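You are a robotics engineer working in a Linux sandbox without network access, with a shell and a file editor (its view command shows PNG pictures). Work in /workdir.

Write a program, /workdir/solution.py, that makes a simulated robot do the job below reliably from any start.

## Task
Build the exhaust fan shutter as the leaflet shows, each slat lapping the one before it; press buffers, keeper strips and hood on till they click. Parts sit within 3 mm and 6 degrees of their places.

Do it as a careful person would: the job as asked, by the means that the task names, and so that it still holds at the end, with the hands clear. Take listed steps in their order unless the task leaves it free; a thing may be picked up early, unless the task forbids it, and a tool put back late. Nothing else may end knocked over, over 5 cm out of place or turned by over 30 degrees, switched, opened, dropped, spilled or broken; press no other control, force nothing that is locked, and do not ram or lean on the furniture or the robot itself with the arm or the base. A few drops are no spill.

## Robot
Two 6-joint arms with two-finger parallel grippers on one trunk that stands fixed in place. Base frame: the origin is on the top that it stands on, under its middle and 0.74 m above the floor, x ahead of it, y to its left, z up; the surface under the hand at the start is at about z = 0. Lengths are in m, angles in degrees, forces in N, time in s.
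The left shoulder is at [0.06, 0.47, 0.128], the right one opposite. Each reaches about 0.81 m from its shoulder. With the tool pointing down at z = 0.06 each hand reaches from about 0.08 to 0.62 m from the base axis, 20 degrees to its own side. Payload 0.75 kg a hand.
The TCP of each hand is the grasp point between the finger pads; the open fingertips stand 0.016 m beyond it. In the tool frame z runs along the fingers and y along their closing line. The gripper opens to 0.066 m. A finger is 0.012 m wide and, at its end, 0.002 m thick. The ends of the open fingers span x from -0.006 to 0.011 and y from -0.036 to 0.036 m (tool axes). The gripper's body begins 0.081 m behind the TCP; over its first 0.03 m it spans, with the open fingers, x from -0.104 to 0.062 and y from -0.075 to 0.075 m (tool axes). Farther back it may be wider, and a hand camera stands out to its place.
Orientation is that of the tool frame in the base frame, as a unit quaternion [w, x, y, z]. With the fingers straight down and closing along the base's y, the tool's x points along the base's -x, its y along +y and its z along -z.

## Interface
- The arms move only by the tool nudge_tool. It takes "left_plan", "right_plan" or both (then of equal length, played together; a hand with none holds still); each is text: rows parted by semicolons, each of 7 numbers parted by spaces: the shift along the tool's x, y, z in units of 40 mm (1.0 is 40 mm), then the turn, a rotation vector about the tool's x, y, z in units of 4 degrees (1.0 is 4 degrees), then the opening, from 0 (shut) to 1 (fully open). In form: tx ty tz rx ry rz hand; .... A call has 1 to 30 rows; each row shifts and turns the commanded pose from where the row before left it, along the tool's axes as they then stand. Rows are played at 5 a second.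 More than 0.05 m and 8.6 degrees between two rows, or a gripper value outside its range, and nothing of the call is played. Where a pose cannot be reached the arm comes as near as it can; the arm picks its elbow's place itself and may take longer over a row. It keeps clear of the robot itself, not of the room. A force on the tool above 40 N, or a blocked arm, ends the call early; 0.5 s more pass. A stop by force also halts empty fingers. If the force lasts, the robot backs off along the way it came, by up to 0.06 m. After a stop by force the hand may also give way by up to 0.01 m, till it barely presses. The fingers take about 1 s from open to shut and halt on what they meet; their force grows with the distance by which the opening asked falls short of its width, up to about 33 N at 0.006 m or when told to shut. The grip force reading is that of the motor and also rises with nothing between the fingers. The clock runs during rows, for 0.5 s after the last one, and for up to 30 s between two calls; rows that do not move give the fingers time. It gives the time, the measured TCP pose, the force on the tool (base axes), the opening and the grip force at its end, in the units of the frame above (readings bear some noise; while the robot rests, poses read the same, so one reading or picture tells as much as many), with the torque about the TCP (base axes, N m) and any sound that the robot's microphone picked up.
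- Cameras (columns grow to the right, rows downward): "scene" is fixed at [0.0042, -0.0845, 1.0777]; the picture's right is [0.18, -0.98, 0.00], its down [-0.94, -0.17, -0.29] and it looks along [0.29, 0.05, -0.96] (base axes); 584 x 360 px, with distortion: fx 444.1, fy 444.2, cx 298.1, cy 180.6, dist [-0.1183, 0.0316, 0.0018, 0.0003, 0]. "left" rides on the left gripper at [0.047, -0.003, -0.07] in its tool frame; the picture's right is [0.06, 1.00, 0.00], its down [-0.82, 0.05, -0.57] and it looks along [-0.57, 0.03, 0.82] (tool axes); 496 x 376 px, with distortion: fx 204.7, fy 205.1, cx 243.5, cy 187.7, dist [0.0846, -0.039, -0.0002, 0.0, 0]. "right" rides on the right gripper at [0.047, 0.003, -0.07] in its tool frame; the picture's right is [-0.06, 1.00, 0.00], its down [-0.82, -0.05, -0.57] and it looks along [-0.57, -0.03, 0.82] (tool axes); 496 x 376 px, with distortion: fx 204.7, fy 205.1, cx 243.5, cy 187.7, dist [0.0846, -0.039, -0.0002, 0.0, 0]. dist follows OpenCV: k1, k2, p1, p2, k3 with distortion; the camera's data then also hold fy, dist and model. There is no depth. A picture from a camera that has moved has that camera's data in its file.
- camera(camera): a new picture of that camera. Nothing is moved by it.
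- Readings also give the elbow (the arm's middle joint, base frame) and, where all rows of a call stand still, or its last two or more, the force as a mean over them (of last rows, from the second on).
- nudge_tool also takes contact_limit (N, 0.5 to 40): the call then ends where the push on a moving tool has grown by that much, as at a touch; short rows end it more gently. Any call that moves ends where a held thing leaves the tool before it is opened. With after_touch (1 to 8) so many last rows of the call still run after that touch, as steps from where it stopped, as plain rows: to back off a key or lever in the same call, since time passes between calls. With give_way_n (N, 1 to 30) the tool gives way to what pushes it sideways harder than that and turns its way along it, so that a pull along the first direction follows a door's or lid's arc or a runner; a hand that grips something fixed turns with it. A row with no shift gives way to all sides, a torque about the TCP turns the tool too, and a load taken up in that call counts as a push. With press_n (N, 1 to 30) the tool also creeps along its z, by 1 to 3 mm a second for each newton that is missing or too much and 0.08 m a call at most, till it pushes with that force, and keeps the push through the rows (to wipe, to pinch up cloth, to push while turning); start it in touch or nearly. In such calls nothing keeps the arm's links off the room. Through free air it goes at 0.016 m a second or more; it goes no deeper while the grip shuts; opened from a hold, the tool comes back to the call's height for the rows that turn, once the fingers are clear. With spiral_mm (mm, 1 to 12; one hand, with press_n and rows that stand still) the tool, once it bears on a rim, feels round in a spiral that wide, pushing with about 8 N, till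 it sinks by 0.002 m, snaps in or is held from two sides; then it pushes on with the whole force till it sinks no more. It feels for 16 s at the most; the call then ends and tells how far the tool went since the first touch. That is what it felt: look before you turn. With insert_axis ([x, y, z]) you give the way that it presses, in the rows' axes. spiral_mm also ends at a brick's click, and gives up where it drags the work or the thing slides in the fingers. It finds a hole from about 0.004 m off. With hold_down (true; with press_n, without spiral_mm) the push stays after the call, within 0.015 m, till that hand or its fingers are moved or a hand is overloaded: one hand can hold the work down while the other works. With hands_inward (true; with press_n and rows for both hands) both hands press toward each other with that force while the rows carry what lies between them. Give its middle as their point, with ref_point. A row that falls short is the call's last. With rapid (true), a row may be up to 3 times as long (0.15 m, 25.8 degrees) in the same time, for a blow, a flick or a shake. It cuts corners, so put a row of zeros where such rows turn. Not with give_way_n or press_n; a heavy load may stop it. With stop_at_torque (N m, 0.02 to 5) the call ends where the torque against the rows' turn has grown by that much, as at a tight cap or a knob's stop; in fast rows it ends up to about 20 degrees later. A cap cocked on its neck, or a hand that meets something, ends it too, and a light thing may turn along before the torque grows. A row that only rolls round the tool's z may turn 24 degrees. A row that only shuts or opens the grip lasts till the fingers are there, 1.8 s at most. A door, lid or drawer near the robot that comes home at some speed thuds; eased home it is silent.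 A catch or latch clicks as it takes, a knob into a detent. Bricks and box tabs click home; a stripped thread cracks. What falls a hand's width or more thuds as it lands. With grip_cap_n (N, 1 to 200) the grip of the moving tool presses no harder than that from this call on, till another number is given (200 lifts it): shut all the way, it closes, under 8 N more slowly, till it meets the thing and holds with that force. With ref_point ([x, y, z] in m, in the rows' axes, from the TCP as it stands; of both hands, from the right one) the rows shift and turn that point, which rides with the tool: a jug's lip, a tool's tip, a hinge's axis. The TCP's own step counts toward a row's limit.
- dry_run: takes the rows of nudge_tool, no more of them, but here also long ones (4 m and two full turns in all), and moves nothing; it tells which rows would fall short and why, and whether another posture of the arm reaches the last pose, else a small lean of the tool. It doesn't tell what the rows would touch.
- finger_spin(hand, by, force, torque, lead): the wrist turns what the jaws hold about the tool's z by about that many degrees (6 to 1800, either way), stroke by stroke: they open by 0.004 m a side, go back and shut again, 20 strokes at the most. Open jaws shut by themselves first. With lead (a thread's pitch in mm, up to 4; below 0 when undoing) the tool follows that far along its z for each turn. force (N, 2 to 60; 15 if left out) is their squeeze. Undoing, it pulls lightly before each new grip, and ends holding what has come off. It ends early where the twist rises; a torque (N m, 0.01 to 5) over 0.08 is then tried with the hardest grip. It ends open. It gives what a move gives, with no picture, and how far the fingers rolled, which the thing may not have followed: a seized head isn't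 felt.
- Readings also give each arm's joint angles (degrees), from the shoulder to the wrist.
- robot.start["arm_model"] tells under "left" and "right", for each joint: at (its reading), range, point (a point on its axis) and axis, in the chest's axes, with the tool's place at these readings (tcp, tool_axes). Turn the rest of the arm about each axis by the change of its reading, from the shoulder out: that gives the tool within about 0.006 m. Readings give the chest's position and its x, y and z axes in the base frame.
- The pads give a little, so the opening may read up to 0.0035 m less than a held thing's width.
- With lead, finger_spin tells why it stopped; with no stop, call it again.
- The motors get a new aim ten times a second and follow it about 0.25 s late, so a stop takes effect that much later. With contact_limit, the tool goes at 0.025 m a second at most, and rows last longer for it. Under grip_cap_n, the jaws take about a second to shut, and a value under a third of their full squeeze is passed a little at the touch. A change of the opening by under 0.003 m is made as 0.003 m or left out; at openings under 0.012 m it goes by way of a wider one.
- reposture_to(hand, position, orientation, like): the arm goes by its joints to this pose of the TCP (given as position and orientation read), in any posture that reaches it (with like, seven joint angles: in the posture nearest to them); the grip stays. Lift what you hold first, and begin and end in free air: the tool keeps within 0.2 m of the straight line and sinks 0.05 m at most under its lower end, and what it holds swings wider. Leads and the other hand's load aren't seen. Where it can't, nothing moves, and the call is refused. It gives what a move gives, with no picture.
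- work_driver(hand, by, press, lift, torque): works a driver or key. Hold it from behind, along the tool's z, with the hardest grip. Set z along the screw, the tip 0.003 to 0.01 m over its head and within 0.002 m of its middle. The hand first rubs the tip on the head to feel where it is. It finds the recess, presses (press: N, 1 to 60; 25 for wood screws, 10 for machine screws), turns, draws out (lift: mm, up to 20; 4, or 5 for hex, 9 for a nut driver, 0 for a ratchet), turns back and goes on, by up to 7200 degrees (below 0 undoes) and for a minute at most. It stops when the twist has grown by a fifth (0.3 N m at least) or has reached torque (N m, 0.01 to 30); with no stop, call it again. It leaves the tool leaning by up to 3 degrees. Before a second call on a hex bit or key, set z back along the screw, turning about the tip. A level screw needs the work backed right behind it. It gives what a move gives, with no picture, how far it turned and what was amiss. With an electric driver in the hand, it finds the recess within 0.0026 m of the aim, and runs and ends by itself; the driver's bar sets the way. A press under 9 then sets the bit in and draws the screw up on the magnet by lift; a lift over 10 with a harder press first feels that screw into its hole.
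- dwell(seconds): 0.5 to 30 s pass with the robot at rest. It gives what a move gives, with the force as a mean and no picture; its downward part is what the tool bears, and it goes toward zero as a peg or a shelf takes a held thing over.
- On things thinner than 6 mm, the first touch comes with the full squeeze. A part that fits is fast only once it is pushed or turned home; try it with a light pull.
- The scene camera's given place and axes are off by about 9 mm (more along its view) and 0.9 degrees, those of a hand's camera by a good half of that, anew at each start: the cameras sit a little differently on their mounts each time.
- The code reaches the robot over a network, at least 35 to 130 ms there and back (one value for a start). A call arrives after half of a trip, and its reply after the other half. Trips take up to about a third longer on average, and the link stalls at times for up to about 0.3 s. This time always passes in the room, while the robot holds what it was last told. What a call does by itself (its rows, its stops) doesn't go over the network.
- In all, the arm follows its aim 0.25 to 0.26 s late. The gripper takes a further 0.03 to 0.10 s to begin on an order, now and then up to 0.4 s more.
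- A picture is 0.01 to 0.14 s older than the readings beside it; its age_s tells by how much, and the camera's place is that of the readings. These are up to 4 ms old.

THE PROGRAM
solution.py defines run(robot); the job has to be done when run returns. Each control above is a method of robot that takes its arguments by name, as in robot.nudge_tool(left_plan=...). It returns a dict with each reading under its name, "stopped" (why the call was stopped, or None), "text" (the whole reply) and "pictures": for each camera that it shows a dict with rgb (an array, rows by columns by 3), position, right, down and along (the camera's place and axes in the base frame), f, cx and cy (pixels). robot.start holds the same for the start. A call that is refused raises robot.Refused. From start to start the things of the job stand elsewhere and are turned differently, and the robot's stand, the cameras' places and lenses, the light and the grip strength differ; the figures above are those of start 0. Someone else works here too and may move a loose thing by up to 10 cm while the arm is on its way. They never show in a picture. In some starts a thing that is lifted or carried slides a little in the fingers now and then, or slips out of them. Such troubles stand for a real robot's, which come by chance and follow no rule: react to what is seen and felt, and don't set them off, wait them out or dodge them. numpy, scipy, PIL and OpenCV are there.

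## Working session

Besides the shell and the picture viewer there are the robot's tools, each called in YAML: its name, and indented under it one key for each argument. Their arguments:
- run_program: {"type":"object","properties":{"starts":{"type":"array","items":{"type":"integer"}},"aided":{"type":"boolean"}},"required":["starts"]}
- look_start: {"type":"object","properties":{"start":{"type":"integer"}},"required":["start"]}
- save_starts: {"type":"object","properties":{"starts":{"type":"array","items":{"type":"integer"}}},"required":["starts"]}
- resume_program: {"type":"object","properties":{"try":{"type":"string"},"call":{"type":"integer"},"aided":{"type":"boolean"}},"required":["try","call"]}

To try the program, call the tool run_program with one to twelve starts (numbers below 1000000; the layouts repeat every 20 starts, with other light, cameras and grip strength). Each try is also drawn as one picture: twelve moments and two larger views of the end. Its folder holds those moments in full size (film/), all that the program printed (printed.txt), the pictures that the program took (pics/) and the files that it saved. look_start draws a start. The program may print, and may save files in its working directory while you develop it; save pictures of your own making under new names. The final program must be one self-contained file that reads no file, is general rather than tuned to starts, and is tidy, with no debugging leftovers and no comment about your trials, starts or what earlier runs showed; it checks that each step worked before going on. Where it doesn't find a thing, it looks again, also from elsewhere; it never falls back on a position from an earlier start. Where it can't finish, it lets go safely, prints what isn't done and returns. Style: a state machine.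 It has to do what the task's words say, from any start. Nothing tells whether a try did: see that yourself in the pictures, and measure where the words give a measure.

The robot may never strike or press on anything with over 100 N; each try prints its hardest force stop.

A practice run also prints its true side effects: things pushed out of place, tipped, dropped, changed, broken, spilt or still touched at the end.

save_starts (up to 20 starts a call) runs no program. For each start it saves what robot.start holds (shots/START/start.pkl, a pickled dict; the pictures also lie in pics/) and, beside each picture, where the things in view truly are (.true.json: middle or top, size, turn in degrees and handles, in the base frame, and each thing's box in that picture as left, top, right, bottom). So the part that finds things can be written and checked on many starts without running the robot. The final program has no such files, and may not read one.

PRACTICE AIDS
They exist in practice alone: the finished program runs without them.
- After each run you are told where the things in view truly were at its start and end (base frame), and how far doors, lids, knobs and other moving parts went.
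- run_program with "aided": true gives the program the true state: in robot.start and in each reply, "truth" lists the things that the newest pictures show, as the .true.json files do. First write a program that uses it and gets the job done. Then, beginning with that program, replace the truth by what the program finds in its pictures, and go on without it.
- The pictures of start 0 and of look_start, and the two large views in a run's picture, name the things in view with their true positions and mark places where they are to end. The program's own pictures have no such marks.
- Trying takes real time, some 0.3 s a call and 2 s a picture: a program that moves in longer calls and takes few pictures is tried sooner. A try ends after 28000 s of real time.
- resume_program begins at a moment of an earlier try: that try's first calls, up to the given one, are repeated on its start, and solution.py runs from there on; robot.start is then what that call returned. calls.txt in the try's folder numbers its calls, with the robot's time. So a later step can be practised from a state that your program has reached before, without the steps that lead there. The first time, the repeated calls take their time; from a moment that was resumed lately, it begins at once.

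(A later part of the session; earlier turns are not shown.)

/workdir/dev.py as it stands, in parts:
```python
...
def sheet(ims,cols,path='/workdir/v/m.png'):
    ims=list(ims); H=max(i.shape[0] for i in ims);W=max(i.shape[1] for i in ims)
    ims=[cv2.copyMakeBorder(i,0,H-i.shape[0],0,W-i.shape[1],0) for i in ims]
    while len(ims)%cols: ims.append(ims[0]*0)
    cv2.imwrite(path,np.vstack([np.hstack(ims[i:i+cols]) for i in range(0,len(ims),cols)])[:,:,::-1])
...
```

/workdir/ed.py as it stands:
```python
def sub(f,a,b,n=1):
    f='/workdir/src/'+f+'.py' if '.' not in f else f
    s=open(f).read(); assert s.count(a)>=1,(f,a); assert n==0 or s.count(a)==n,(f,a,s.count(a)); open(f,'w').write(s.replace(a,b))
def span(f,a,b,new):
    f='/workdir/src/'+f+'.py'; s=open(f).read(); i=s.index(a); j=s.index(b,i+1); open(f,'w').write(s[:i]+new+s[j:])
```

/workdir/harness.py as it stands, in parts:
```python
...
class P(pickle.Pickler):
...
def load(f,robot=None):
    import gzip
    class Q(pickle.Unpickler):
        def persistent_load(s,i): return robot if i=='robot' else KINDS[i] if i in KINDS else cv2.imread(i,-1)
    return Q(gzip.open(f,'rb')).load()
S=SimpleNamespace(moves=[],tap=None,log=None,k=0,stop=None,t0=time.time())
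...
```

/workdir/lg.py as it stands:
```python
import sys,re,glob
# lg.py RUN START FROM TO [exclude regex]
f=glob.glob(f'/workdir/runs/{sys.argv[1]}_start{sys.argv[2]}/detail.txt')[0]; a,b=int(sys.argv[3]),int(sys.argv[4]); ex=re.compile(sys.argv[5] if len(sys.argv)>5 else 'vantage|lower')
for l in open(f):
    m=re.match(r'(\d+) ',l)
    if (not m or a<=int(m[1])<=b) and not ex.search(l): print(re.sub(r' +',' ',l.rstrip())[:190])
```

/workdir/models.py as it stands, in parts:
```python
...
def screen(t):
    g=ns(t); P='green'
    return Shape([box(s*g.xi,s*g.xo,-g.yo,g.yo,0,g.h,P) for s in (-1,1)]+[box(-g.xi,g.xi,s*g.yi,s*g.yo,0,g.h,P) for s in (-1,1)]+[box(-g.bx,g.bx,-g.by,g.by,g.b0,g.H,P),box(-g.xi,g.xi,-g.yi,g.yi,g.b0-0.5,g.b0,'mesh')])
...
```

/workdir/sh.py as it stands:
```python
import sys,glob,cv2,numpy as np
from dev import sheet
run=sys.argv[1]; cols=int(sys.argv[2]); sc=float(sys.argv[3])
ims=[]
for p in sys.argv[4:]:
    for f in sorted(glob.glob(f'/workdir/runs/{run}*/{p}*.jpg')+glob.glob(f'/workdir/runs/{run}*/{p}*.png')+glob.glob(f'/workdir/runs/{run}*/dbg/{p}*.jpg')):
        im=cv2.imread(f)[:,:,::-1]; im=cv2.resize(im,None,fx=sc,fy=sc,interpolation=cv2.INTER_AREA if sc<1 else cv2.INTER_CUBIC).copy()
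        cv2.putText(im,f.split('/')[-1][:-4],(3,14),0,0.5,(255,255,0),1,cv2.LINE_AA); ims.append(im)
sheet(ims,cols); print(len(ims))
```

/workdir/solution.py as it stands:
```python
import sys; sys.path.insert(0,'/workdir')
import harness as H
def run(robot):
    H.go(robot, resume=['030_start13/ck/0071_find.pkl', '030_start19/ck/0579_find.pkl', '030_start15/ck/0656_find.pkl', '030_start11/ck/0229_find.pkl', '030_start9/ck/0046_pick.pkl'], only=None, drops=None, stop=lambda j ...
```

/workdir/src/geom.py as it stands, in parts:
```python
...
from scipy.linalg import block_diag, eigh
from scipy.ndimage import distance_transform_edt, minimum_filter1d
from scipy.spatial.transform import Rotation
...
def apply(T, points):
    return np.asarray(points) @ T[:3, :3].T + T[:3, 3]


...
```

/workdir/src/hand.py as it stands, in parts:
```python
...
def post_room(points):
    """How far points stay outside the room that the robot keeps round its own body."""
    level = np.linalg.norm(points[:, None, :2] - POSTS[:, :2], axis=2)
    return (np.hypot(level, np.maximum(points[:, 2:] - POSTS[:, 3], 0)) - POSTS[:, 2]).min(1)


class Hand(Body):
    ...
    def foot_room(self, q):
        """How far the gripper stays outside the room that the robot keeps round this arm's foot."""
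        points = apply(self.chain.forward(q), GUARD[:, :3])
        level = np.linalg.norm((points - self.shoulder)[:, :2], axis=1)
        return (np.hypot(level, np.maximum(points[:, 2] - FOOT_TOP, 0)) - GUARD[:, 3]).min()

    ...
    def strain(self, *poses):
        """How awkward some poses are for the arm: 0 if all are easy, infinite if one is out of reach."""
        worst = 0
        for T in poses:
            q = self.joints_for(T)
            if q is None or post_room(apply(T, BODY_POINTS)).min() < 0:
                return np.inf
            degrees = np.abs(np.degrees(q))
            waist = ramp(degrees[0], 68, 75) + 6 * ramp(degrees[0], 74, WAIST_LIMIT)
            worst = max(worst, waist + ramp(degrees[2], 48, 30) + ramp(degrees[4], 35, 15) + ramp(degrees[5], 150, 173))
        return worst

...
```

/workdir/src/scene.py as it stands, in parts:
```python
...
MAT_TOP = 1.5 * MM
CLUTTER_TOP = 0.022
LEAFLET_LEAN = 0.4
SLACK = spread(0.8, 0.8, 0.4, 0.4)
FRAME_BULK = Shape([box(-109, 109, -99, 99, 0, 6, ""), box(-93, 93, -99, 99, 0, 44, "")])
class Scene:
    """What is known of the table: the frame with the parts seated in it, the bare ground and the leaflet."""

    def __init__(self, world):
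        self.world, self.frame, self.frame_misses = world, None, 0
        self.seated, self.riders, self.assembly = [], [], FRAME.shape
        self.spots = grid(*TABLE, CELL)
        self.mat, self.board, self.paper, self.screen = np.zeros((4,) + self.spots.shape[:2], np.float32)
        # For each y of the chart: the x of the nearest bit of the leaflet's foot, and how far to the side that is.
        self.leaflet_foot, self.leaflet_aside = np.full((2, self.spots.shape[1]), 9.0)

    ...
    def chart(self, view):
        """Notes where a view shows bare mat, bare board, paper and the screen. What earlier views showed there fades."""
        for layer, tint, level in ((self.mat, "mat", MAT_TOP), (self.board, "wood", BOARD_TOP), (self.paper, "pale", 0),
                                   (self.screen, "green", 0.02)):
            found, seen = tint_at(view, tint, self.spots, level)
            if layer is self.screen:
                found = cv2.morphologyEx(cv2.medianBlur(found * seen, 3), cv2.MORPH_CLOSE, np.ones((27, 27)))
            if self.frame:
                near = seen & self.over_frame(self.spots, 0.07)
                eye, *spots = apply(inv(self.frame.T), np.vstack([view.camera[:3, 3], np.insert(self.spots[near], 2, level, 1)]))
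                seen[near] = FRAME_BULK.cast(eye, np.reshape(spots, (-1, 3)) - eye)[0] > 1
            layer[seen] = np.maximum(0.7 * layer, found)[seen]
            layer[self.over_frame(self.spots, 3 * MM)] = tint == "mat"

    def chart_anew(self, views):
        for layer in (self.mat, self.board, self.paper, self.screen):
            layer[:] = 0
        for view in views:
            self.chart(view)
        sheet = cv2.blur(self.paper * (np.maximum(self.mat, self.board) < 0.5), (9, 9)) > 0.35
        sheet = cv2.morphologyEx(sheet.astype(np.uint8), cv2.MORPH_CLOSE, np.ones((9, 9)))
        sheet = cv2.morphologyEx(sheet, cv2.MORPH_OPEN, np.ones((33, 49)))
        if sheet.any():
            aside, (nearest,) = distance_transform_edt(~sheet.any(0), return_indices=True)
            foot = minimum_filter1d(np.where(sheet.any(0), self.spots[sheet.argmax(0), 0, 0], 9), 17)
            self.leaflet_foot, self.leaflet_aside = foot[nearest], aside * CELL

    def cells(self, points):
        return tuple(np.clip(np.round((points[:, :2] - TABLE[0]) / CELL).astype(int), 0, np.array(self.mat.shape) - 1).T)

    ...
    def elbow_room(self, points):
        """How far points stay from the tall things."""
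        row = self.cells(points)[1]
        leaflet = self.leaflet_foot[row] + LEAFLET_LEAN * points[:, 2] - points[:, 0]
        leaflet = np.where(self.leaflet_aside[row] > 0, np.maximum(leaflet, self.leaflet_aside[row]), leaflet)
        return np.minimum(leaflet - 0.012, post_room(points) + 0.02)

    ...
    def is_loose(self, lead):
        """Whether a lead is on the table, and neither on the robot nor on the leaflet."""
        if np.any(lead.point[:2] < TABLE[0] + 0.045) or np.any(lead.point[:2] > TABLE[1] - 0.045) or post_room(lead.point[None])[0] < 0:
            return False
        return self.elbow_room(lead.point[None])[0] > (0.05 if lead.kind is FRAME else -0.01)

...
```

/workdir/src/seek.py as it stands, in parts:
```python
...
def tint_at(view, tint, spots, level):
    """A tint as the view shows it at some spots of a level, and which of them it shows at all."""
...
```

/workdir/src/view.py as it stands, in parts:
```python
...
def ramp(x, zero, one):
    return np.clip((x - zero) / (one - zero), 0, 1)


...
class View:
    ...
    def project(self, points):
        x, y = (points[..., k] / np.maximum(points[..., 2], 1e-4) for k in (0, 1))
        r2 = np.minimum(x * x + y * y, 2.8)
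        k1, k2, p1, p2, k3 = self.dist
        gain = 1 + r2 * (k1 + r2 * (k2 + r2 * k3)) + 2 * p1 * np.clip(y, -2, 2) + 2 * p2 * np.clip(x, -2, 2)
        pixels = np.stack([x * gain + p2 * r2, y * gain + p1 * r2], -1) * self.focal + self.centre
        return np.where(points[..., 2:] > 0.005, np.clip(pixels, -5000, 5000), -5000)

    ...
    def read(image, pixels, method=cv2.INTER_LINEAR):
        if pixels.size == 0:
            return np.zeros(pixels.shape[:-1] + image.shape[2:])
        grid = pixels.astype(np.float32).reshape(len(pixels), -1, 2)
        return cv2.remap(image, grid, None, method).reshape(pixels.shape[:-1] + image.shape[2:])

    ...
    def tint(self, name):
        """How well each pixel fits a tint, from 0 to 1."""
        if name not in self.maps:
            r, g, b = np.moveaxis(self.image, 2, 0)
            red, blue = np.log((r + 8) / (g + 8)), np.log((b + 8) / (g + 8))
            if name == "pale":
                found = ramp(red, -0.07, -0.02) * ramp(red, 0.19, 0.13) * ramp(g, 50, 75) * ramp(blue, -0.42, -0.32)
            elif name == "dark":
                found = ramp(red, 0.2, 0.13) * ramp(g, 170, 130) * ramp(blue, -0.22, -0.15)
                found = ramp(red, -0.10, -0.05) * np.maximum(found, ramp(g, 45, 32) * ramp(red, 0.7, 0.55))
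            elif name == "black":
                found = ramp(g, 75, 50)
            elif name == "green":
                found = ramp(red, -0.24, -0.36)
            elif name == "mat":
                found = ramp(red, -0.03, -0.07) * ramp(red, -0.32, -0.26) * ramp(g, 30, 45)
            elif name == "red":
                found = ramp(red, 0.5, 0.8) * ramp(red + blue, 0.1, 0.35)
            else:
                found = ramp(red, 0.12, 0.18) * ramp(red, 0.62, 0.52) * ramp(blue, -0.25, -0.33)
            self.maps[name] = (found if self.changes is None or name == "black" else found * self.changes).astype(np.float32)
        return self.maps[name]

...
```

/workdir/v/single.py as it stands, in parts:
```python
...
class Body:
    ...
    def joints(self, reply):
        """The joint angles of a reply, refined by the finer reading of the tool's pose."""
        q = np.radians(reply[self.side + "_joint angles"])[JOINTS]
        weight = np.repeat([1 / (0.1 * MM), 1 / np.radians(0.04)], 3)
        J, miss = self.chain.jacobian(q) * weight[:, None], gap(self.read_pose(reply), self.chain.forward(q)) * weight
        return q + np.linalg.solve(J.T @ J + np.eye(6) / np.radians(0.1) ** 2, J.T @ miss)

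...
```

```bash
cd /workdir && python lg.py 033 11 229 380 'vantage|lower|sight|press' | head -90; python - <<'E'
from harness import *
import glob
m=pickle.load(open('/workdir/runs/033_start11/moves.pkl','rb'))
job,_=load('runs/030_start11/ck/0297_pick.pkl'); h=job.hands[1]
for n,k,o in m:
    if 'out of reach' in o['text']:
        print(n,[l for l in o['text'].split('\n') if 'out of reach' in l or 'right_pos' in l or 'right_joint' in l], h.foot_room(h.joints(o)))
E
```

```text
229 STATE find buffer 2 t=445.3 real=0
229 leads []
229 PRINT buffer, find: not found
229 STATE recover buffer 2 t=445.3 real=1
231 STATE survey buffer 2 t=449.7 real=6
252 STATE find buffer 2 t=482.6 real=62
254 changes []
254 leads [(0.53, [0.542, 0.518]), (0.51, [0.474, 0.472]), (0.34, [0.462, 0.528]), (0.3, [0.196, -0.44])]
257 examine buffer 0.676 0 0.483 [49, 48, 47, 46, 45, 43] at [597, 483, -29] -4 90 true [242, 129, 25] 127 0
264 examine buffer 0.377 0 0.348 [37, 13, 12, 10, 10, 4] at [511, 537, 0] -3 90 true [242, 129, 25] 127 0
269 examine buffer 0.782 0 0.858 [87, 87, 85, 83, 78, 71] at [195, -443, 3] -123 90 true [188, -443, 6] 128 88
271 examine buffer 0.722 0 0.878 [87, 85, 84, 84, 82, 80, 77] at [195, -443, 3] 35 89 true [188, -443, 6] 128 88
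277 hollow {1: np.float32(-0.012237076), -1: np.float32(0.5086166)}
277 check [[107.9, 579.3, -14.8]] 89.2 False
277 STATE pick buffer 2 t=556.6 real=628
277 pick right 16.4 1 -0.0025 35 0 0 0.013
278 PRINT buffer, pick: the right arm was stopped: out of reach
278 STATE recover buffer 2 t=565.2 real=642
280 STATE find buffer 2 t=568.2 real=646
280 leads []
282 examine buffer 0.856 0 0.899 [90, 90, 86, 86, 65, 60] at [196, -443, 4] -139 90 true [188, -443, 6] 128 88
284 examine buffer 0.735 0 0.89 [87, 87, 87, 78, 76, 72, 72] at [196, -442, 4] 41 89 true [188, -443, 6] 128 88
289 hollow {1: np.float32(-0.013875702), -1: np.float32(0.5034082)}
289 check [[107.9, 578.9, -14.8]] 89.6 False
289 STATE pick buffer 2 t=596.9 real=687
289 pick right 20.4 1 -0.0025 35 0 0 0.013
290 PRINT buffer, pick: the right arm was stopped: out of reach
290 STATE recover buffer 2 t=605.6 real=700
292 STATE find buffer 2 t=608.6 real=704
292 leads []
294 examine buffer 0.828 0 0.883 [89, 89, 86, 76, 67, 34] at [196, -443, 4] 60 90 true [188, -443, 6] 128 88
296 examine buffer 0.812 0 0.823 [85, 85, 84, 84, 84, 68, 55] at [196, -442, 5] 61 90 true [188, -443, 6] 128 88
302 hollow {1: np.float32(-0.0052858572), -1: np.float32(0.49675122)}
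302 check [[107.7, 578.8, -14.5]] 90.2 False
302 STATE pick buffer 2 t=641.1 real=743
302 pick right 23.8 1 0.0025 28 0 -16 0.013
312 grip 10.6 14.7
314 held W0.84 m0.89 w0.88 c0.72 s2.1 n24 [ 0. -0.1 1.3 0.1 -0.3 -0.1]
314 STATE route buffer 2 t=661.6 real=763
314 route inf 13.7
314 STATE set_down buffer 2 t=661.6 real=763
314 parking 2.56 [[-0.38 -0.87 0.32 0.36] [-0.66 0.5 0.56 -0.43] [-0.64 0. -0.77 0.02] [ 0. 0. 0. 1. ]]
325 STATE find buffer 2 t=680.0 real=784
325 leads []
327 examine buffer 0.836 0 0.911 [93, 92, 68, 67, 66, 64] at [363, -422, 7] -4 2 true [355, -426, 6] 81 0
329 examine buffer 0.81 0 0.87 [89, 89, 88, 67, 65, 62, 62] at [363, -422, 6] 9 1 true [355, -426, 6] 81 0
331 hollow {1: np.float32(-0.041011836)}
331 check [[-63.5, 548.3, -20.0]] 0.579 False
331 STATE pick buffer 2 t=696.7 real=801
331 pick right 2.41 1 0 -28 0 0 0.013
339 grip 10.8 11.8
341 held W0.71 m0.85 w0.77 c0.43 s2.1 n37 [ 0.5 -0.2 0.5 2.6 0.5 -0. ]
341 STATE route buffer 2 t=714.4 real=821
341 route 0.686 12.1
341 STATE insert buffer 2 t=714.4 real=821
343 held W0.75 m0.91 w0.85 c0.35 s0.5 n36 [-0. -0.1 -0.1 -0.4 0.1 -0. ]
343 off [[1.8, 1.3, 25.7]]
348 held W0.76 m0.91 w0.86 c0.36 s0.6 n36 [-0.1 0.2 -0.1 0.5 0. 0. ]
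348 off [[-0.5, -0.1, 10.8]]
355 held W0.86 m0.96 w0.94 c0.59 s0.2 n36 [-0. -0. 0. -0.3 0. 0. ]
355 off [[0.0, -1.0, 5.3]]
360 held W0.81 m0.94 w0.92 c0.44 s0.4 n36 [-0. 0.1 -0.1 -0.4 0. -0. ]
360 off [[-0.2, -0.5, 10.3]]
370 held W0.85 m0.93 w0.91 c0.65 s1.4 n36 [ 0.1 -0.7 0.4 0.1 0.1 0. ]
370 off [[0.1, 0.0, 0.3]]
370 STATE release buffer 2 t=749.2 real=878
373 ! None heard: snap
376 STATE check buffer 2 t=759.8 real=902
378 seated W0.88 m0.95 w0.94 c0.70 s1.3 n33 [-0. 0.2 -1.5 -0.8 -0.1 0. ]
378 check [[0.0, -0.0, -0.0]] 0 True
378 STATE next_part buffer 3 t=762.3 real=907
278 ['right_position: [0.1949, -0.4355, 0.0914]', 'right_joint angles: [22.9, -7.4, 0.0, 135.1, -6.0, 89.4, -8.9]', "right hand out of reach, approached as far as the arm can: row 27 (row 27: the arm would meet the robot's body; short by 0.01 m and 1.0 degrees)"] 0.009455478492279429
290 ['right_position: [0.1947, -0.4356, 0.0922]', 'right_joint angles: [23.4, -7.4, 0.0, 135.1, -6.3, 89.8, -8.6]', "right hand out of reach, approached as far as the arm can: row 26 (row 26: the arm would meet the robot's body; short by 0.012 m and 1.0 degrees)"] 0.009136941435127444
```

```bash
cd /workdir && python lg.py 033 11 252 270 'lower|sight|press' | head -30; python - <<'E'
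import pickle
m=pickle.load(open('/workdir/runs/033_start11/moves.pkl','rb'))
for n,k,o in m:
    if 252<n<270:
        s=list(k)[0][:-5]; print(n,s,len(k[s+'_plan'].split(';')),o['t'],o[s+'_position'],o[s+'_wrist_force'])
E
ls -la --time-style=full-iso runs/033_start11/dbg | head -20; python sh.py 033_start11 2 0.6 '025[4-9]*examine' '0264*examine'
```

```text
252 STATE find buffer 2 t=482.6 real=62
254 changes []
254 leads [(0.53, [0.542, 0.518]), (0.51, [0.474, 0.472]), (0.34, [0.462, 0.528]), (0.3, [0.196, -0.44])]
254 vantage left 1.93 (0, 0, 18, 0, np.float64(0.13))
257 examine buffer 0.676 0 0.483 [49, 48, 47, 46, 45, 43] at [597, 483, -29] -4 90 true [242, 129, 25] 127 0
257 vantage left 1.86 (0, 0, 18, 0, np.float64(0.13))
259 vantage left 1.86 (0, 0, 18, 0, np.float64(0.13))
262 vantage left 1.86 (0, 0, 18, 0, np.float64(0.13))
264 examine buffer 0.377 0 0.348 [37, 13, 12, 10, 10, 4] at [511, 537, 0] -3 90 true [242, 129, 25] 127 0
264 vantage left 1.86 (0, 0, 18, 0, np.float64(0.13))
267 vantage right 3.57 (0, 0, 18, 0, np.float64(0.25))
269 examine buffer 0.782 0 0.858 [87, 87, 85, 83, 78, 71] at [195, -443, 3] -123 90 true [188, -443, 6] 128 88
269 vantage right 4.57 (0, -15, 18, 0, np.float64(0.25))
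253 left 17 487.9 [0.2547, 0.0509, 0.206] [-2.7, 3.5, -2.2]
255 left 30 496.2 [0.3168, 0.5085, 0.1913] [-1.8, 0.4, -1.1]
256 left 11 499.1 [0.556, 0.5012, 0.0573] [-0.2, 0.5, 2.9]
258 left 18 504.2 [0.5974, 0.5011, 0.0614] [0.3, -0.2, 3.3]
260 left 30 511.3 [0.2982, 0.4623, 0.0931] [-2.5, 0.3, -1.3]
261 left 9 513.8 [0.4875, 0.4618, 0.065] [1.2, 0.6, 0.7]
263 left 7 516.1 [0.4754, 0.5193, 0.0643] [0.1, 0.6, 0.3]
265 left 17 521.2 [0.5189, 0.545, 0.0644] [0.5, 0.2, 1.4]
267 left 17 525.6 [0.2399, 0.3322, 0.1687] [1.7, -0.8, 0.3]
268 right 15 529.4 [0.184, -0.3992, 0.1686] [1.2, 1.1, 1.4]
total 7400
drwxr-xr-x 2 agent agent   4096 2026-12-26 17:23:44.219607492 +0000 .
drwxr-xr-x 6 agent agent   4096 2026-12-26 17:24:31.632060511 +0000 ..
-rw-r--r-- 1 agent agent 194300 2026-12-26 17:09:47.435801858 +0000 0254_1_sight.jpg
-rw-r--r-- 1 agent agent   6100 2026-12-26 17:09:47.440028194 +0000 0254_1_sight.pkl
-rw-r--r-- 1 agent agent 172628 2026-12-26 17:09:47.720032911 +0000 0254_2_changes.jpg
-rw-r--r-- 1 agent agent  65381 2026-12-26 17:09:47.726300651 +0000 0254_2_changes.pkl
-rw-r--r-- 1 agent agent 141083 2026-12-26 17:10:48.283376382 +0000 0257_3_examine.jpg
-rw-r--r-- 1 agent agent   5968 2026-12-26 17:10:48.294722531 +0000 0257_3_examine.pkl
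-rw-r--r-- 1 agent agent 154193 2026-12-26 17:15:30.543808257 +0000 0264_4_examine.jpg
-rw-r--r-- 1 agent agent   5981 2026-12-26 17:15:30.557018477 +0000 0264_4_examine.pkl
-rw-r--r-- 1 agent agent 136284 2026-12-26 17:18:24.738672725 +0000 0269_5_examine.jpg
-rw-r--r-- 1 agent agent   5779 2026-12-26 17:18:24.744047101 +0000 0269_5_examine.pkl
-rw-r--r-- 1 agent agent 143048 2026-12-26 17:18:36.208318141 +0000 0271_6_examine.jpg
-rw-r--r-- 1 agent agent   5756 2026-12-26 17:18:36.216047521 +0000 0271_6_examine.pkl
-rw-r--r-- 1 agent agent 143077 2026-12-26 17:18:36.260639648 +0000 0271_7_sight.jpg
-rw-r--r-- 1 agent agent   6209 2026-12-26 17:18:36.265464158 +0000 0271_7_sight.pkl
-rw-r--r-- 1 agent agent 136306 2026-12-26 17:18:36.304769695 +0000 0271_8_sight.jpg
-rw-r--r-- 1 agent agent   6277 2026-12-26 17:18:36.310537125 +0000 0271_8_sight.pkl
-rw-r--r-- 1 agent agent 136420 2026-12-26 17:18:50.575525415 +0000 0274_9_sight.jpg
2
```

View /workdir/v/m.png

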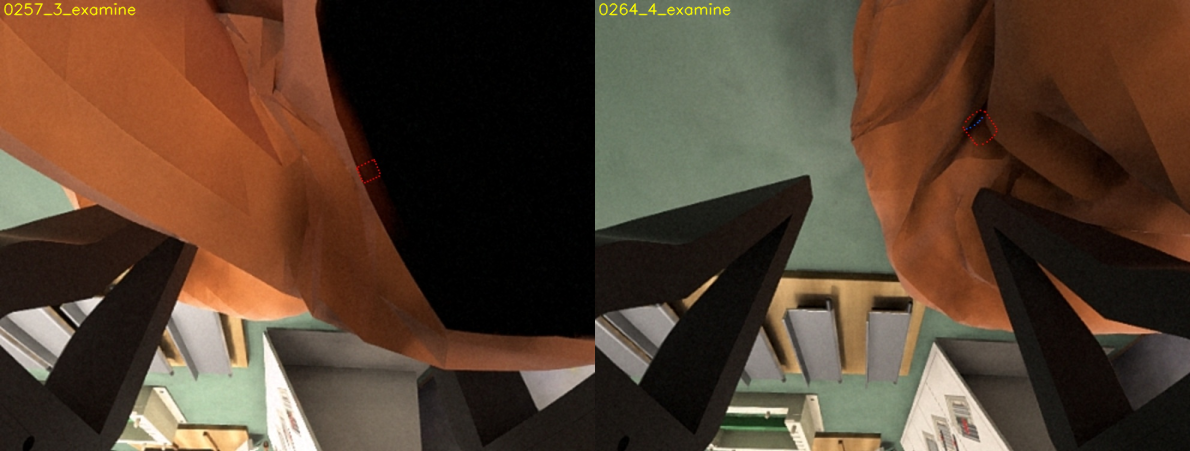

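```bash
cd /workdir && cat > t33.py <<'E'
from harness import *
from dev import sheet
import glob
ims=[]
for run in ('030_start11','030_start16','030_start0','029_start3'):
    job,_=load(sorted(glob.glob(f'runs/{run}/ck/*_calibrate.pkl'))[0]); s=job.scene
    top=np.zeros(s.spots.shape[:2]+(3,)); n=np.zeros(s.spots.shape[:2]+(1,))
    for v in job.views:
        pts=np.concatenate([s.spots,np.zeros(s.spots.shape[:2]+(1,))],-1); px=v.project(apply(inv(v.camera),pts)); _,seen=tint_at(v,'mat',s.spots,0)
        top+=v.read(v.image,px)*seen[...,None]; n+=seen[...,None]
    f=lambda a: np.clip(a,0,255).astype(np.uint8)[::-1,::-1].copy()
    ims+=[f(top/np.maximum(n,1)),f(np.stack([s.board,s.mat,s.paper],-1)*255)]
sheet(ims,2)
E
python t33.py
```

```text
(no output)
```

View /workdir/v/m.png

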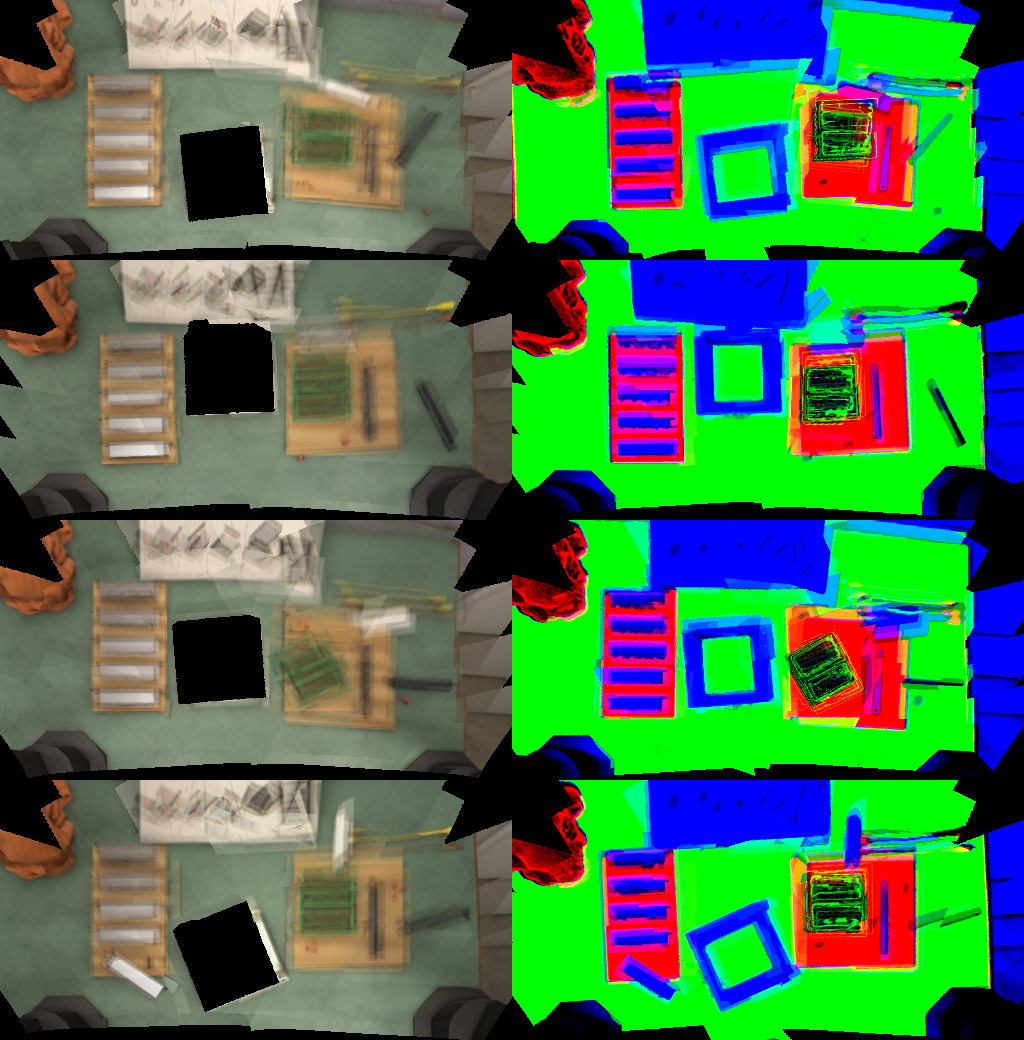

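```bash
cd /workdir && python - <<'E'
from ed import *
sub('view','''            elif name == "red":''','''            elif name == "cloth":
                found = ramp(red, 0.42, 0.5)
            elif name == "red":''')
sub('scene','CLUTTER_TOP = 0.022\n','CLUTTER_TOP = 0.022\nHEAP_TOP = 0.13\n')
sub('scene','''        self.mat, self.board, self.paper, self.screen = np.zeros((4,) + self.spots.shape[:2], np.float32)
''','''        self.mat, self.board, self.paper, self.cloth, self.screen = np.zeros((5,) + self.spots.shape[:2], np.float32)
        self.heap_room = np.ones(self.spots.shape[:2])
''')
sub('scene','''shows bare mat, bare board, paper and the screen.''','''shows bare mat, bare board, paper, cloth and the screen.''')
sub('scene','''(self.screen, "green", 0.02)):''','''(self.cloth, "cloth", 0.01), (self.screen, "green", 0.02)):''')
sub('scene','for layer in (self.mat, self.board, self.paper, self.screen):','for layer in (self.mat, self.board, self.paper, self.cloth, self.screen):')
sub('scene','''        sheet = cv2.blur(self.paper''','''        heap = cv2.morphologyEx((cv2.blur(self.cloth, (9, 9)) > 0.5).astype(np.uint8), cv2.MORPH_OPEN, np.ones((15, 15)))
        if heap.any():
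            self.heap_room = (distance_transform_edt(1 - heap) - distance_transform_edt(heap)) * CELL
        sheet = cv2.blur(self.paper''')
sub('scene','''        row = self.cells(points)[1]
''','''        column, row = self.cells(points)
        heap = np.maximum(self.heap_room[column, row] - 0.025, points[:, 2] - HEAP_TOP)
''')
sub('scene','return np.minimum(leaflet - 0.012, post_room(points) + 0.02)','return np.min([leaflet - 0.012, heap, post_room(points) + 0.02], 0)')
sub('scene','the frame with the parts seated in it, the bare ground and the leaflet.','the frame with the parts seated in it, the bare ground, the leaflet and any heap of cloth.')
sub('scene','and neither on the robot nor on the leaflet.','and not on the robot or another tall thing.')
sub('hand','''            worst = max(worst, waist + ramp(degrees[2], 48, 30) + ramp(degrees[4], 35, 15) + ramp(degrees[5], 150, 173))''',
'''            elbow = ramp(degrees[2], 48, 30) if q[2] < 2 else 6 * ramp(self.foot_room(q), 0.014, 0)
            worst = max(worst, waist + elbow + ramp(degrees[4], 35, 15) + ramp(degrees[5], 150, 173))''')
sub('/workdir/harness.py',"    return Q(gzip.open(f,'rb')).load()","""    o=Q(gzip.open(f,'rb')).load()
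    if isinstance(o[0],Job) and not hasattr(o[0].scene,'cloth'): s=o[0].scene; s.cloth=np.zeros_like(s.mat); s.heap_room=np.ones(s.mat.shape)
    return o""")
E
cat > t33.py <<'E'
from harness import *
from dev import sheet
import glob
ims=[]
for run in ('030_start11','030_start16','030_start0','029_start3','029_start1','029_start2','029_start5','029_start6','029_start7'):
    job,_=load(sorted(glob.glob(f'runs/{run}/ck/*_calibrate.pkl'))[0]); s=job.scene; s.chart_anew(job.views)
    f=lambda a: np.clip(a,0,255).astype(np.uint8)[::-1,::-1].copy()
    ims+=[f(np.stack([s.cloth,s.mat*0.5,s.heap_room<0.015],-1)*255)]
sheet(ims,3)
E
python t33.py
```

```text
(no output)
```

View /workdir/v/m.png

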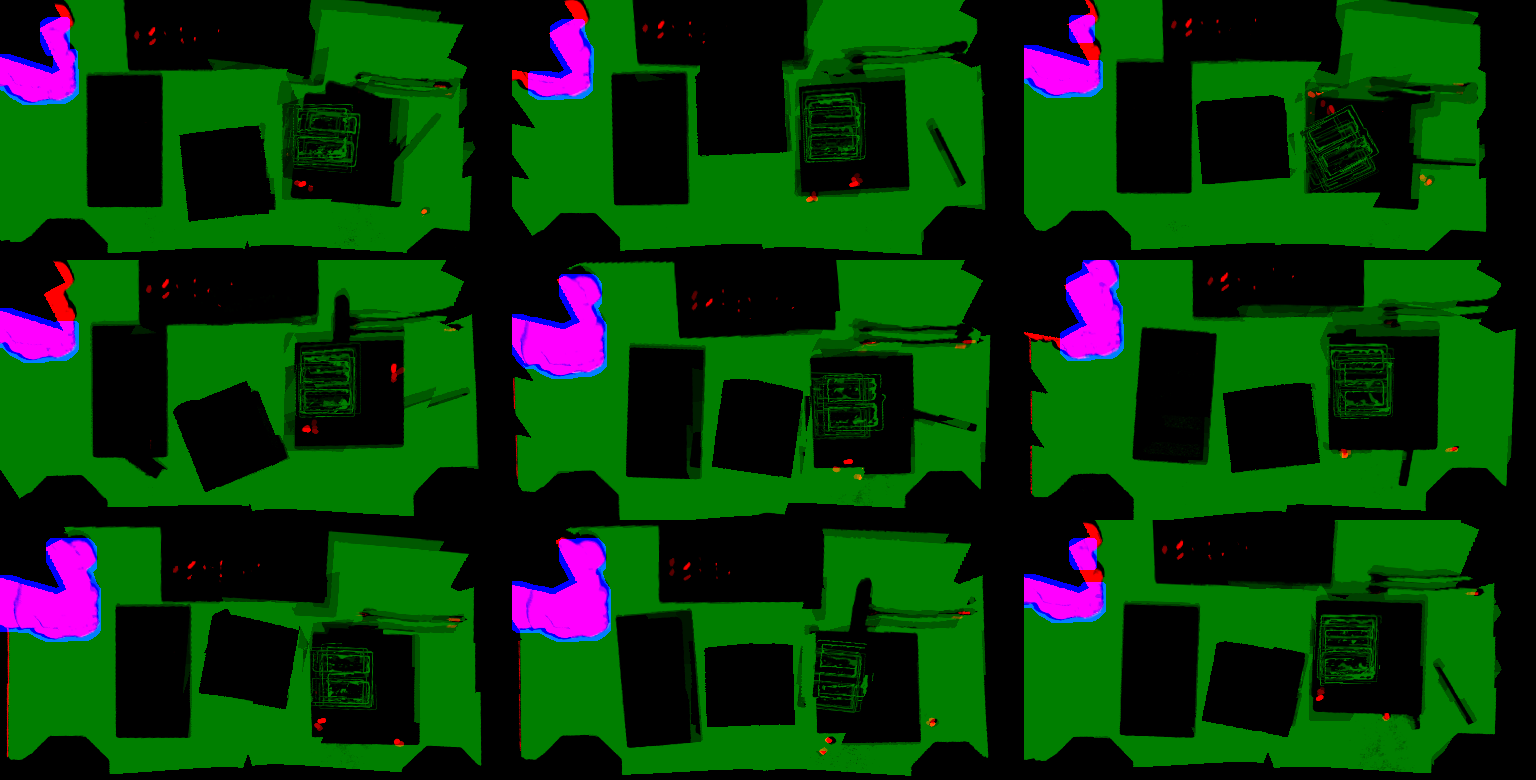

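```bash
cd /workdir && python - <<'E'
from ed import *
sub('scene','''        heap = cv2.morphologyEx((cv2.blur(self.cloth, (9, 9)) > 0.5).astype(np.uint8), cv2.MORPH_OPEN, np.ones((15, 15)))
        if heap.any():
            self.heap_room = (distance_transform_edt(1 - heap) - distance_transform_edt(heap)) * CELL
''','''        blobs = label(cv2.blur(self.cloth, (7, 7)) > 0.5)[0]
        heap = (blobs > 0) & (np.bincount(blobs.ravel())[blobs] * CELL ** 2 > 0.05 ** 2)
        if heap.any():
            self.heap_room = (distance_transform_edt(~heap) - distance_transform_edt(heap)) * CELL
''')
sub('geom','import distance_transform_edt, minimum','import distance_transform_edt, label, minimum')
E
python t33.py; cat build.py; python lg.py 034 19 579 650 'vantage|lower|press' | head -40;  python lg.py 032 13 71 170 'vantage|lower|press' | head -50
```

```text
import re,sys
ORDER="geom kin shape view body world parts hand seek scene plan job".split()
TITLES=dict(geom="Poses",kin="Kinematics",shape="Solid shapes",view="Pictures",body="The arms' errors",world="Joint estimation",parts="The parts",
 hand="Moving a hand",seek="Finding parts",scene="The table",plan="Planning",job="The job")
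out=[open('src/head.txt').read().rstrip('\n')]
for m in ORDER:
    lines=[l for l in open(f'src/{m}.py').read().split('\n') if not l.startswith('from src') and not l.rstrip().endswith('#DEV')]
    text='\n'.join(lines).strip('\n')
    if m=='geom':
        head,rest=text.split('\n\nMM = ',1); out.append(head); text='MM = '+rest
    out.append('\n\n# '+('=' * 30)+f' {TITLES[m]}\n\n'+('\n' if text.startswith(('def ','class ')) else '')+text)
s='\n'.join(out)+'\n'
s=re.sub(r'\n{4,}','\n\n\n',s)
assert 'note(' not in s and 'DEV' not in s
compile(s,'solution.py','exec')
open(sys.argv[1] if len(sys.argv)>1 else 'solution.py','w').write(s); print(len(s.split('\n')),'lines')
579 STATE find slat 7 t=1052.2 real=0
582 sight frame W0.86 m0.88 w0.68 c0.99 s0.5 n422 [ 0.1 -0.3 0. -0. -0.1 -0.1]
582 changes []
582 leads [(0.32, [0.521, -0.13]), (0.31, [0.491, -0.343]), (0.29, [0.263, -0.262]), (0.27, [0.485, -0.262])]
584 examine slat 0.52 6 0.559 [74, 74, 58, 57, 48] at [254, 154, 27] -165 20 true [257, 159, 27] -165 21
586 examine slat 0.762 6 0.756 [76, 76, 76, 62, 58, 56] at [254, 154, 27] -166 20 true [257, 159, 27] -165 21
588 examine slat 0.794 6 0.63 [74, 73, 72, 56, 53, 52] at [255, 155, 25] -165 20 true [257, 159, 27] -165 21
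588 sight slat W0.83 m0.81 w0.76 c0.95 s1.1 n239 [ 1.1 1.2 -2.6 0.9 -0.5 -0.2]
588 sight slat W0.88 m0.88 w0.80 c0.96 s0.4 n253 [ 0.1 -0.5 1. -0.9 0.4 0.1]
588 sight slat W0.83 m0.82 w0.68 c1.00 s0.5 n239 [-0.9 -0.3 1.2 -0.1 0.2 0. ]
588 check [[11.3, -141.4, 20.6], [23.2, -179.7, -26.5]] 23.4 False
588 STATE pick slat 7 t=1084.4 real=62
588 pick left 1.99 -1 0.02 -10 -7 0 0.013
591 sight slat W0.92 m0.93 w0.84 c0.99 s1.2 n279 [-0.7 -0.2 0.9 -0.2 0.2 0.1]
609 grip 36.8 37.5
611 held W0.87 m0.88 w0.77 c0.99 s2.4 n373 [ 0. -0.1 3.3 -7.4 -4.6 2.4]
611 STATE route slat 7 t=1125.5 real=99
611 route 1.79 12.9
611 STATE insert slat 7 t=1125.5 real=99
613 held W0.80 m0.84 w0.56 c0.98 s1.0 n374 [-1.3 0.2 -0.1 0.9 -0.5 -0.1]
613 sight frame W0.90 m0.93 w0.81 c0.94 s0.4 n172 [-0.1 0.3 0.1 0. 0. -0. ]
613 off [[0.4, 0.5, 29.7], [0.4, 0.3, 31.1]]
622 held W0.58 m0.66 w0.07 c0.99 s2.1 n393 [-1.3 0.2 -0.1 1.5 -0.6 -0.3]
622 slid W0.85 m0.86 w0.72 c0.98 s1.2 n367 [ 1.8 -0.1 0.8 1.9 0.2 -0.1]
622 sight frame W0.83 m0.87 w0.76 c0.85 s2.1 n199 [-0. 0.2 -0.3 0.1 0.4 0.1]
622 off [[-2.7, 0.8, 12.0], [-2.7, 0.8, 12.0]]
629 held W0.82 m0.84 w0.66 c0.96 s1.1 n368 [-0.9 0.1 -0.4 0.4 -0.2 -0.1]
629 sight frame W0.83 m0.87 w0.78 c0.82 s0.9 n176 [-0.5 -0.1 -0.3 -0. -0. -0.1]
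629 off [[1.2, -0.8, 7.9], [1.2, -0.9, 8.5]]
636 held W0.60 m0.67 w0.10 c0.97 s1.2 n374 [-1.1 0.1 -0.3 0. -0.3 -0.1]
636 slid W0.80 m0.84 w0.57 c0.98 s1.4 n377 [ 0.8 1. -2.3 -0.4 2.2 1. ]
636 sight frame W0.81 m0.86 w0.75 c0.83 s2.4 n184 [ 0.1 0.1 -0.2 0.1 0.4 0.1]
636 off [[-1.4, 0.4, 10.5], [-1.2, -2.6, 4.0]]
641 held W0.84 m0.87 w0.65 c0.99 s0.6 n377 [-0.9 0. -0.1 -0.7 -0.1 0. ]
641 sight frame W0.80 m0.86 w0.59 c0.90 s0.4 n212 [ 0.1 0.3 0.1 -0. -0.1 -0.1]
641 off [[0.3, -0.8, -0.1], [0.3, -1.4, 0.8]]
641 STATE release slat 7 t=1159.2 real=155
644 STATE check slat 7 t=1164.8 real=171
646 sight frame W0.94 m0.94 w0.89 c1.00 s0.9 n474 [ 0.6 -1.9 0.1 -0.1 -0. -0.1]
646 seated W0.88 m0.89 w0.81 c1.00 s2.3 n260 [ 1.2 -0.6 -0.9 1.8 1.1 -0.3]
71 STATE find frame 0 t=158.4 real=0
71 leads []
73 examine frame 0.534 0 0.457 [48, 47, 47, 44, 44] at [336, 189, 22] -177 0 true [328, 195, 39] -178 11
75 examine frame 0.583 0 0.6 [54, 52, 52, 52, 50, 49] at [335, 188, 22] -178 0 true [328, 195, 39] -178 11
75 PRINT frame, find: not found
75 STATE recover frame 0 t=172.3 real=32
77 STATE survey frame 0 t=181.1 real=42
98 STATE find frame 0 t=210.2 real=89
98 leads [(0.64, [0.338, 0.188]), (0.31, [0.509, 0.257]), (0.3, [0.503, 0.167]), (0.29, [0.368, 0.284]), (0.29, [0.341, 0.29])]
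101 examine frame 0.503 0 0.874 [88, 88, 63, 51, 50] at [337, 186, 42] -179 11 true [328, 195, 39] -178 11
103 examine frame 0.606 0 0.883 [89, 89, 89, 65, 51, 49] at [337, 186, 42] -179 11 true [328, 195, 39] -178 11
103 sight frame W0.93 m0.92 w0.88 c0.99 s0.0 n713 [-0. -0. -0. -0. -0. 0.]
103 sight frame W0.92 m0.92 w0.87 c0.98 s0.0 n640 [-0. 0.1 0. -0. 0. -0. ]
103 STATE calibrate frame 0 t=230.3 real=125
105 sight frame W0.87 m0.90 w0.71 c1.00 s0.5 n716 [ 0.1 0.1 -0.4 0. 0. 0. ]
107 sight frame W0.88 m0.89 w0.74 c0.99 s0.6 n843 [ 0.1 -0.1 -0.3 -0.1 -0.1 0. ]
110 sight frame W0.93 m0.93 w0.88 c0.98 s1.0 n599 [ 0.7 -0.3 -1.5 -0.2 0. -0. ]
112 sight frame W0.95 m0.95 w0.93 c0.95 s0.9 n527 [ 0.8 -0.3 -0.4 -0.2 -0.1 0. ]
112 STATE pick frame 0 t=253.5 real=159
112 pick left 1.5 1 0 0 0 0 0.013
115 sight frame W0.93 m0.93 w0.88 c1.00 s0.5 n548 [-0.5 -0.2 0.2 -0. 0.1 -0. ]
138 grip 19.8 20.1
140 held W0.89 m0.88 w0.80 c0.99 s0.6 n375 [-0.2 -1. 0.3 -0.5 -0.5 0.4]
140 STATE route frame 0 t=290.2 real=215
140 route 0 12
140 STATE set_down frame 0 t=290.2 real=215
151 STATE find frame 0 t=305.7 real=247
151 leads []
154 examine frame 0.551 90 0.91 [91, 91, 71, 47, 46] at [274, 45, 22] -180 0 true [269, 51, 22] -178 0
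156 examine frame 0.636 0 0.939 [93, 93, 93, 70, 48, 48] at [274, 45, 22] -180 0 true [269, 51, 22] -178 0
156 sight frame W0.94 m0.94 w0.90 c0.99 s0.6 n718 [ 0. 0. -0.4 0.1 -0.1 -0. ]
156 sight frame W0.91 m0.91 w0.85 c0.98 s0.6 n635 [ 0.1 -0. -0.6 0.1 0. 0. ]
156 STATE calibrate frame 0 t=324.1 real=282
158 sight frame W0.92 m0.92 w0.87 c0.98 s0.9 n837 [ 0.2 0.2 0.1 0.2 -0.1 0.1]
160 sight frame W0.93 m0.93 w0.89 c0.97 s0.5 n829 [ 0.1 -0. -0. 0.1 -0. 0. ]
163 sight frame W0.93 m0.92 w0.87 c1.00 s0.7 n843 [-0.1 -0.3 -0.5 0.1 -0.1 -0. ]
165 sight frame W0.91 m0.89 w0.86 c0.99 s0.4 n664 [-0.2 0.4 0.2 0. 0. 0. ]
165 STATE find insect screen 0 t=345.2 real=312
165 leads [(0.64, [0.368, -0.163])]
167 examine insect screen 0.66 90 0.852 [85, 85, 63] at [365, -164, 24] 88 0 true [365, -155, 24] -90 0
169 examine insect screen 0.638 90 0.828 [84, 84, 84, 64] at [365, -164, 24] 89 0 true [365, -155, 24] -90 0
169 sight insect screen W0.83 m0.91 w0.85 c0.64 s0.1 n387 [-0. -0.6 -0.3 -0.1 0. 0.1]
169 sight insect screen W0.86 m0.93 w0.87 c0.70 s0.1 n422 [ 0. 0.4 0.4 0.1 -0. -0.1]
169 check [[46.0, 206.8, 11.8], [-226.3, 206.5, 11.3]] 0.178 False
169 STATE pick insect screen 0 t=356.4 real=335
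```

```bash
cd /workdir && ls && cat build.py && wc -l src/* && python build.py && wc -l solution.py && python -c "import ast;ast.parse(open('solution.py').read())" && python -m pyflakes solution.py 2>&1 | head -20
```

```text
__pycache__
build.py
cal_frame.py
dev.py
e1.py
e2.py
ed.py
exp1.py
exp2.py
exp3.py
fits.pkl
gather.py
grab.py
harness.py
lg.py
lib0.py
models.py
off.py
old
p1.py
p2.py
p3.py
p4.py
pics
plot.py
probe_rows.pkl
rs.py
runs
sh.py
shots
slips.py
solution.py
src
start0
store
t1.py
t10.py
t11.py
t12.py
t13.py
t14.py
t15.py
t16.py
t17.py
t18.py
t19.py
t2.py
t20.py
t21.py
t22.py
t23.py
t24.py
t25.py
t26.py
t27.py
t28.py
t29.py
t3.py
t30.py
t31.py
t32.py
t33.py
t4.py
t5.py
t6.py
t7.py
t8.py
t9.py
v
vis0.py
import re,sys
ORDER="geom kin shape view body world parts hand seek scene plan job".split()
TITLES=dict(geom="Poses",kin="Kinematics",shape="Solid shapes",view="Pictures",body="The arms' errors",world="Joint estimation",parts="The parts",
 hand="Moving a hand",seek="Finding parts",scene="The table",plan="Planning",job="The job")
out=[open('src/head.txt').read().rstrip('\n')]
for m in ORDER:
    lines=[l for l in open(f'src/{m}.py').read().split('\n') if not l.startswith('from src') and not l.rstrip().endswith('#DEV')]
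    text='\n'.join(lines).strip('\n')
    if m=='geom':
        head,rest=text.split('\n\nMM = ',1); out.append(head); text='MM = '+rest
    out.append('\n\n# '+('=' * 30)+f' {TITLES[m]}\n\n'+('\n' if text.startswith(('def ','class ')) else '')+text)
s='\n'.join(out)+'\n'
s=re.sub(r'\n{4,}','\n\n\n',s)
assert 'note(' not in s and 'DEV' not in s
compile(s,'solution.py','exec')
open(sys.argv[1] if len(sys.argv)>1 else 'solution.py','w').write(s); print(len(s.split('\n')),'lines')
      0 src/__pycache__
     99 src/body.py
     84 src/geom.py
    262 src/hand.py
      5 src/head.txt
    520 src/job.py
     53 src/kin.py
    117 src/parts.py
    261 src/plan.py
    227 src/scene.py
    129 src/seek.py
    101 src/shape.py
    237 src/view.py
     82 src/world.py
   2177 totalwc: src/__pycache__: Is a directory
```

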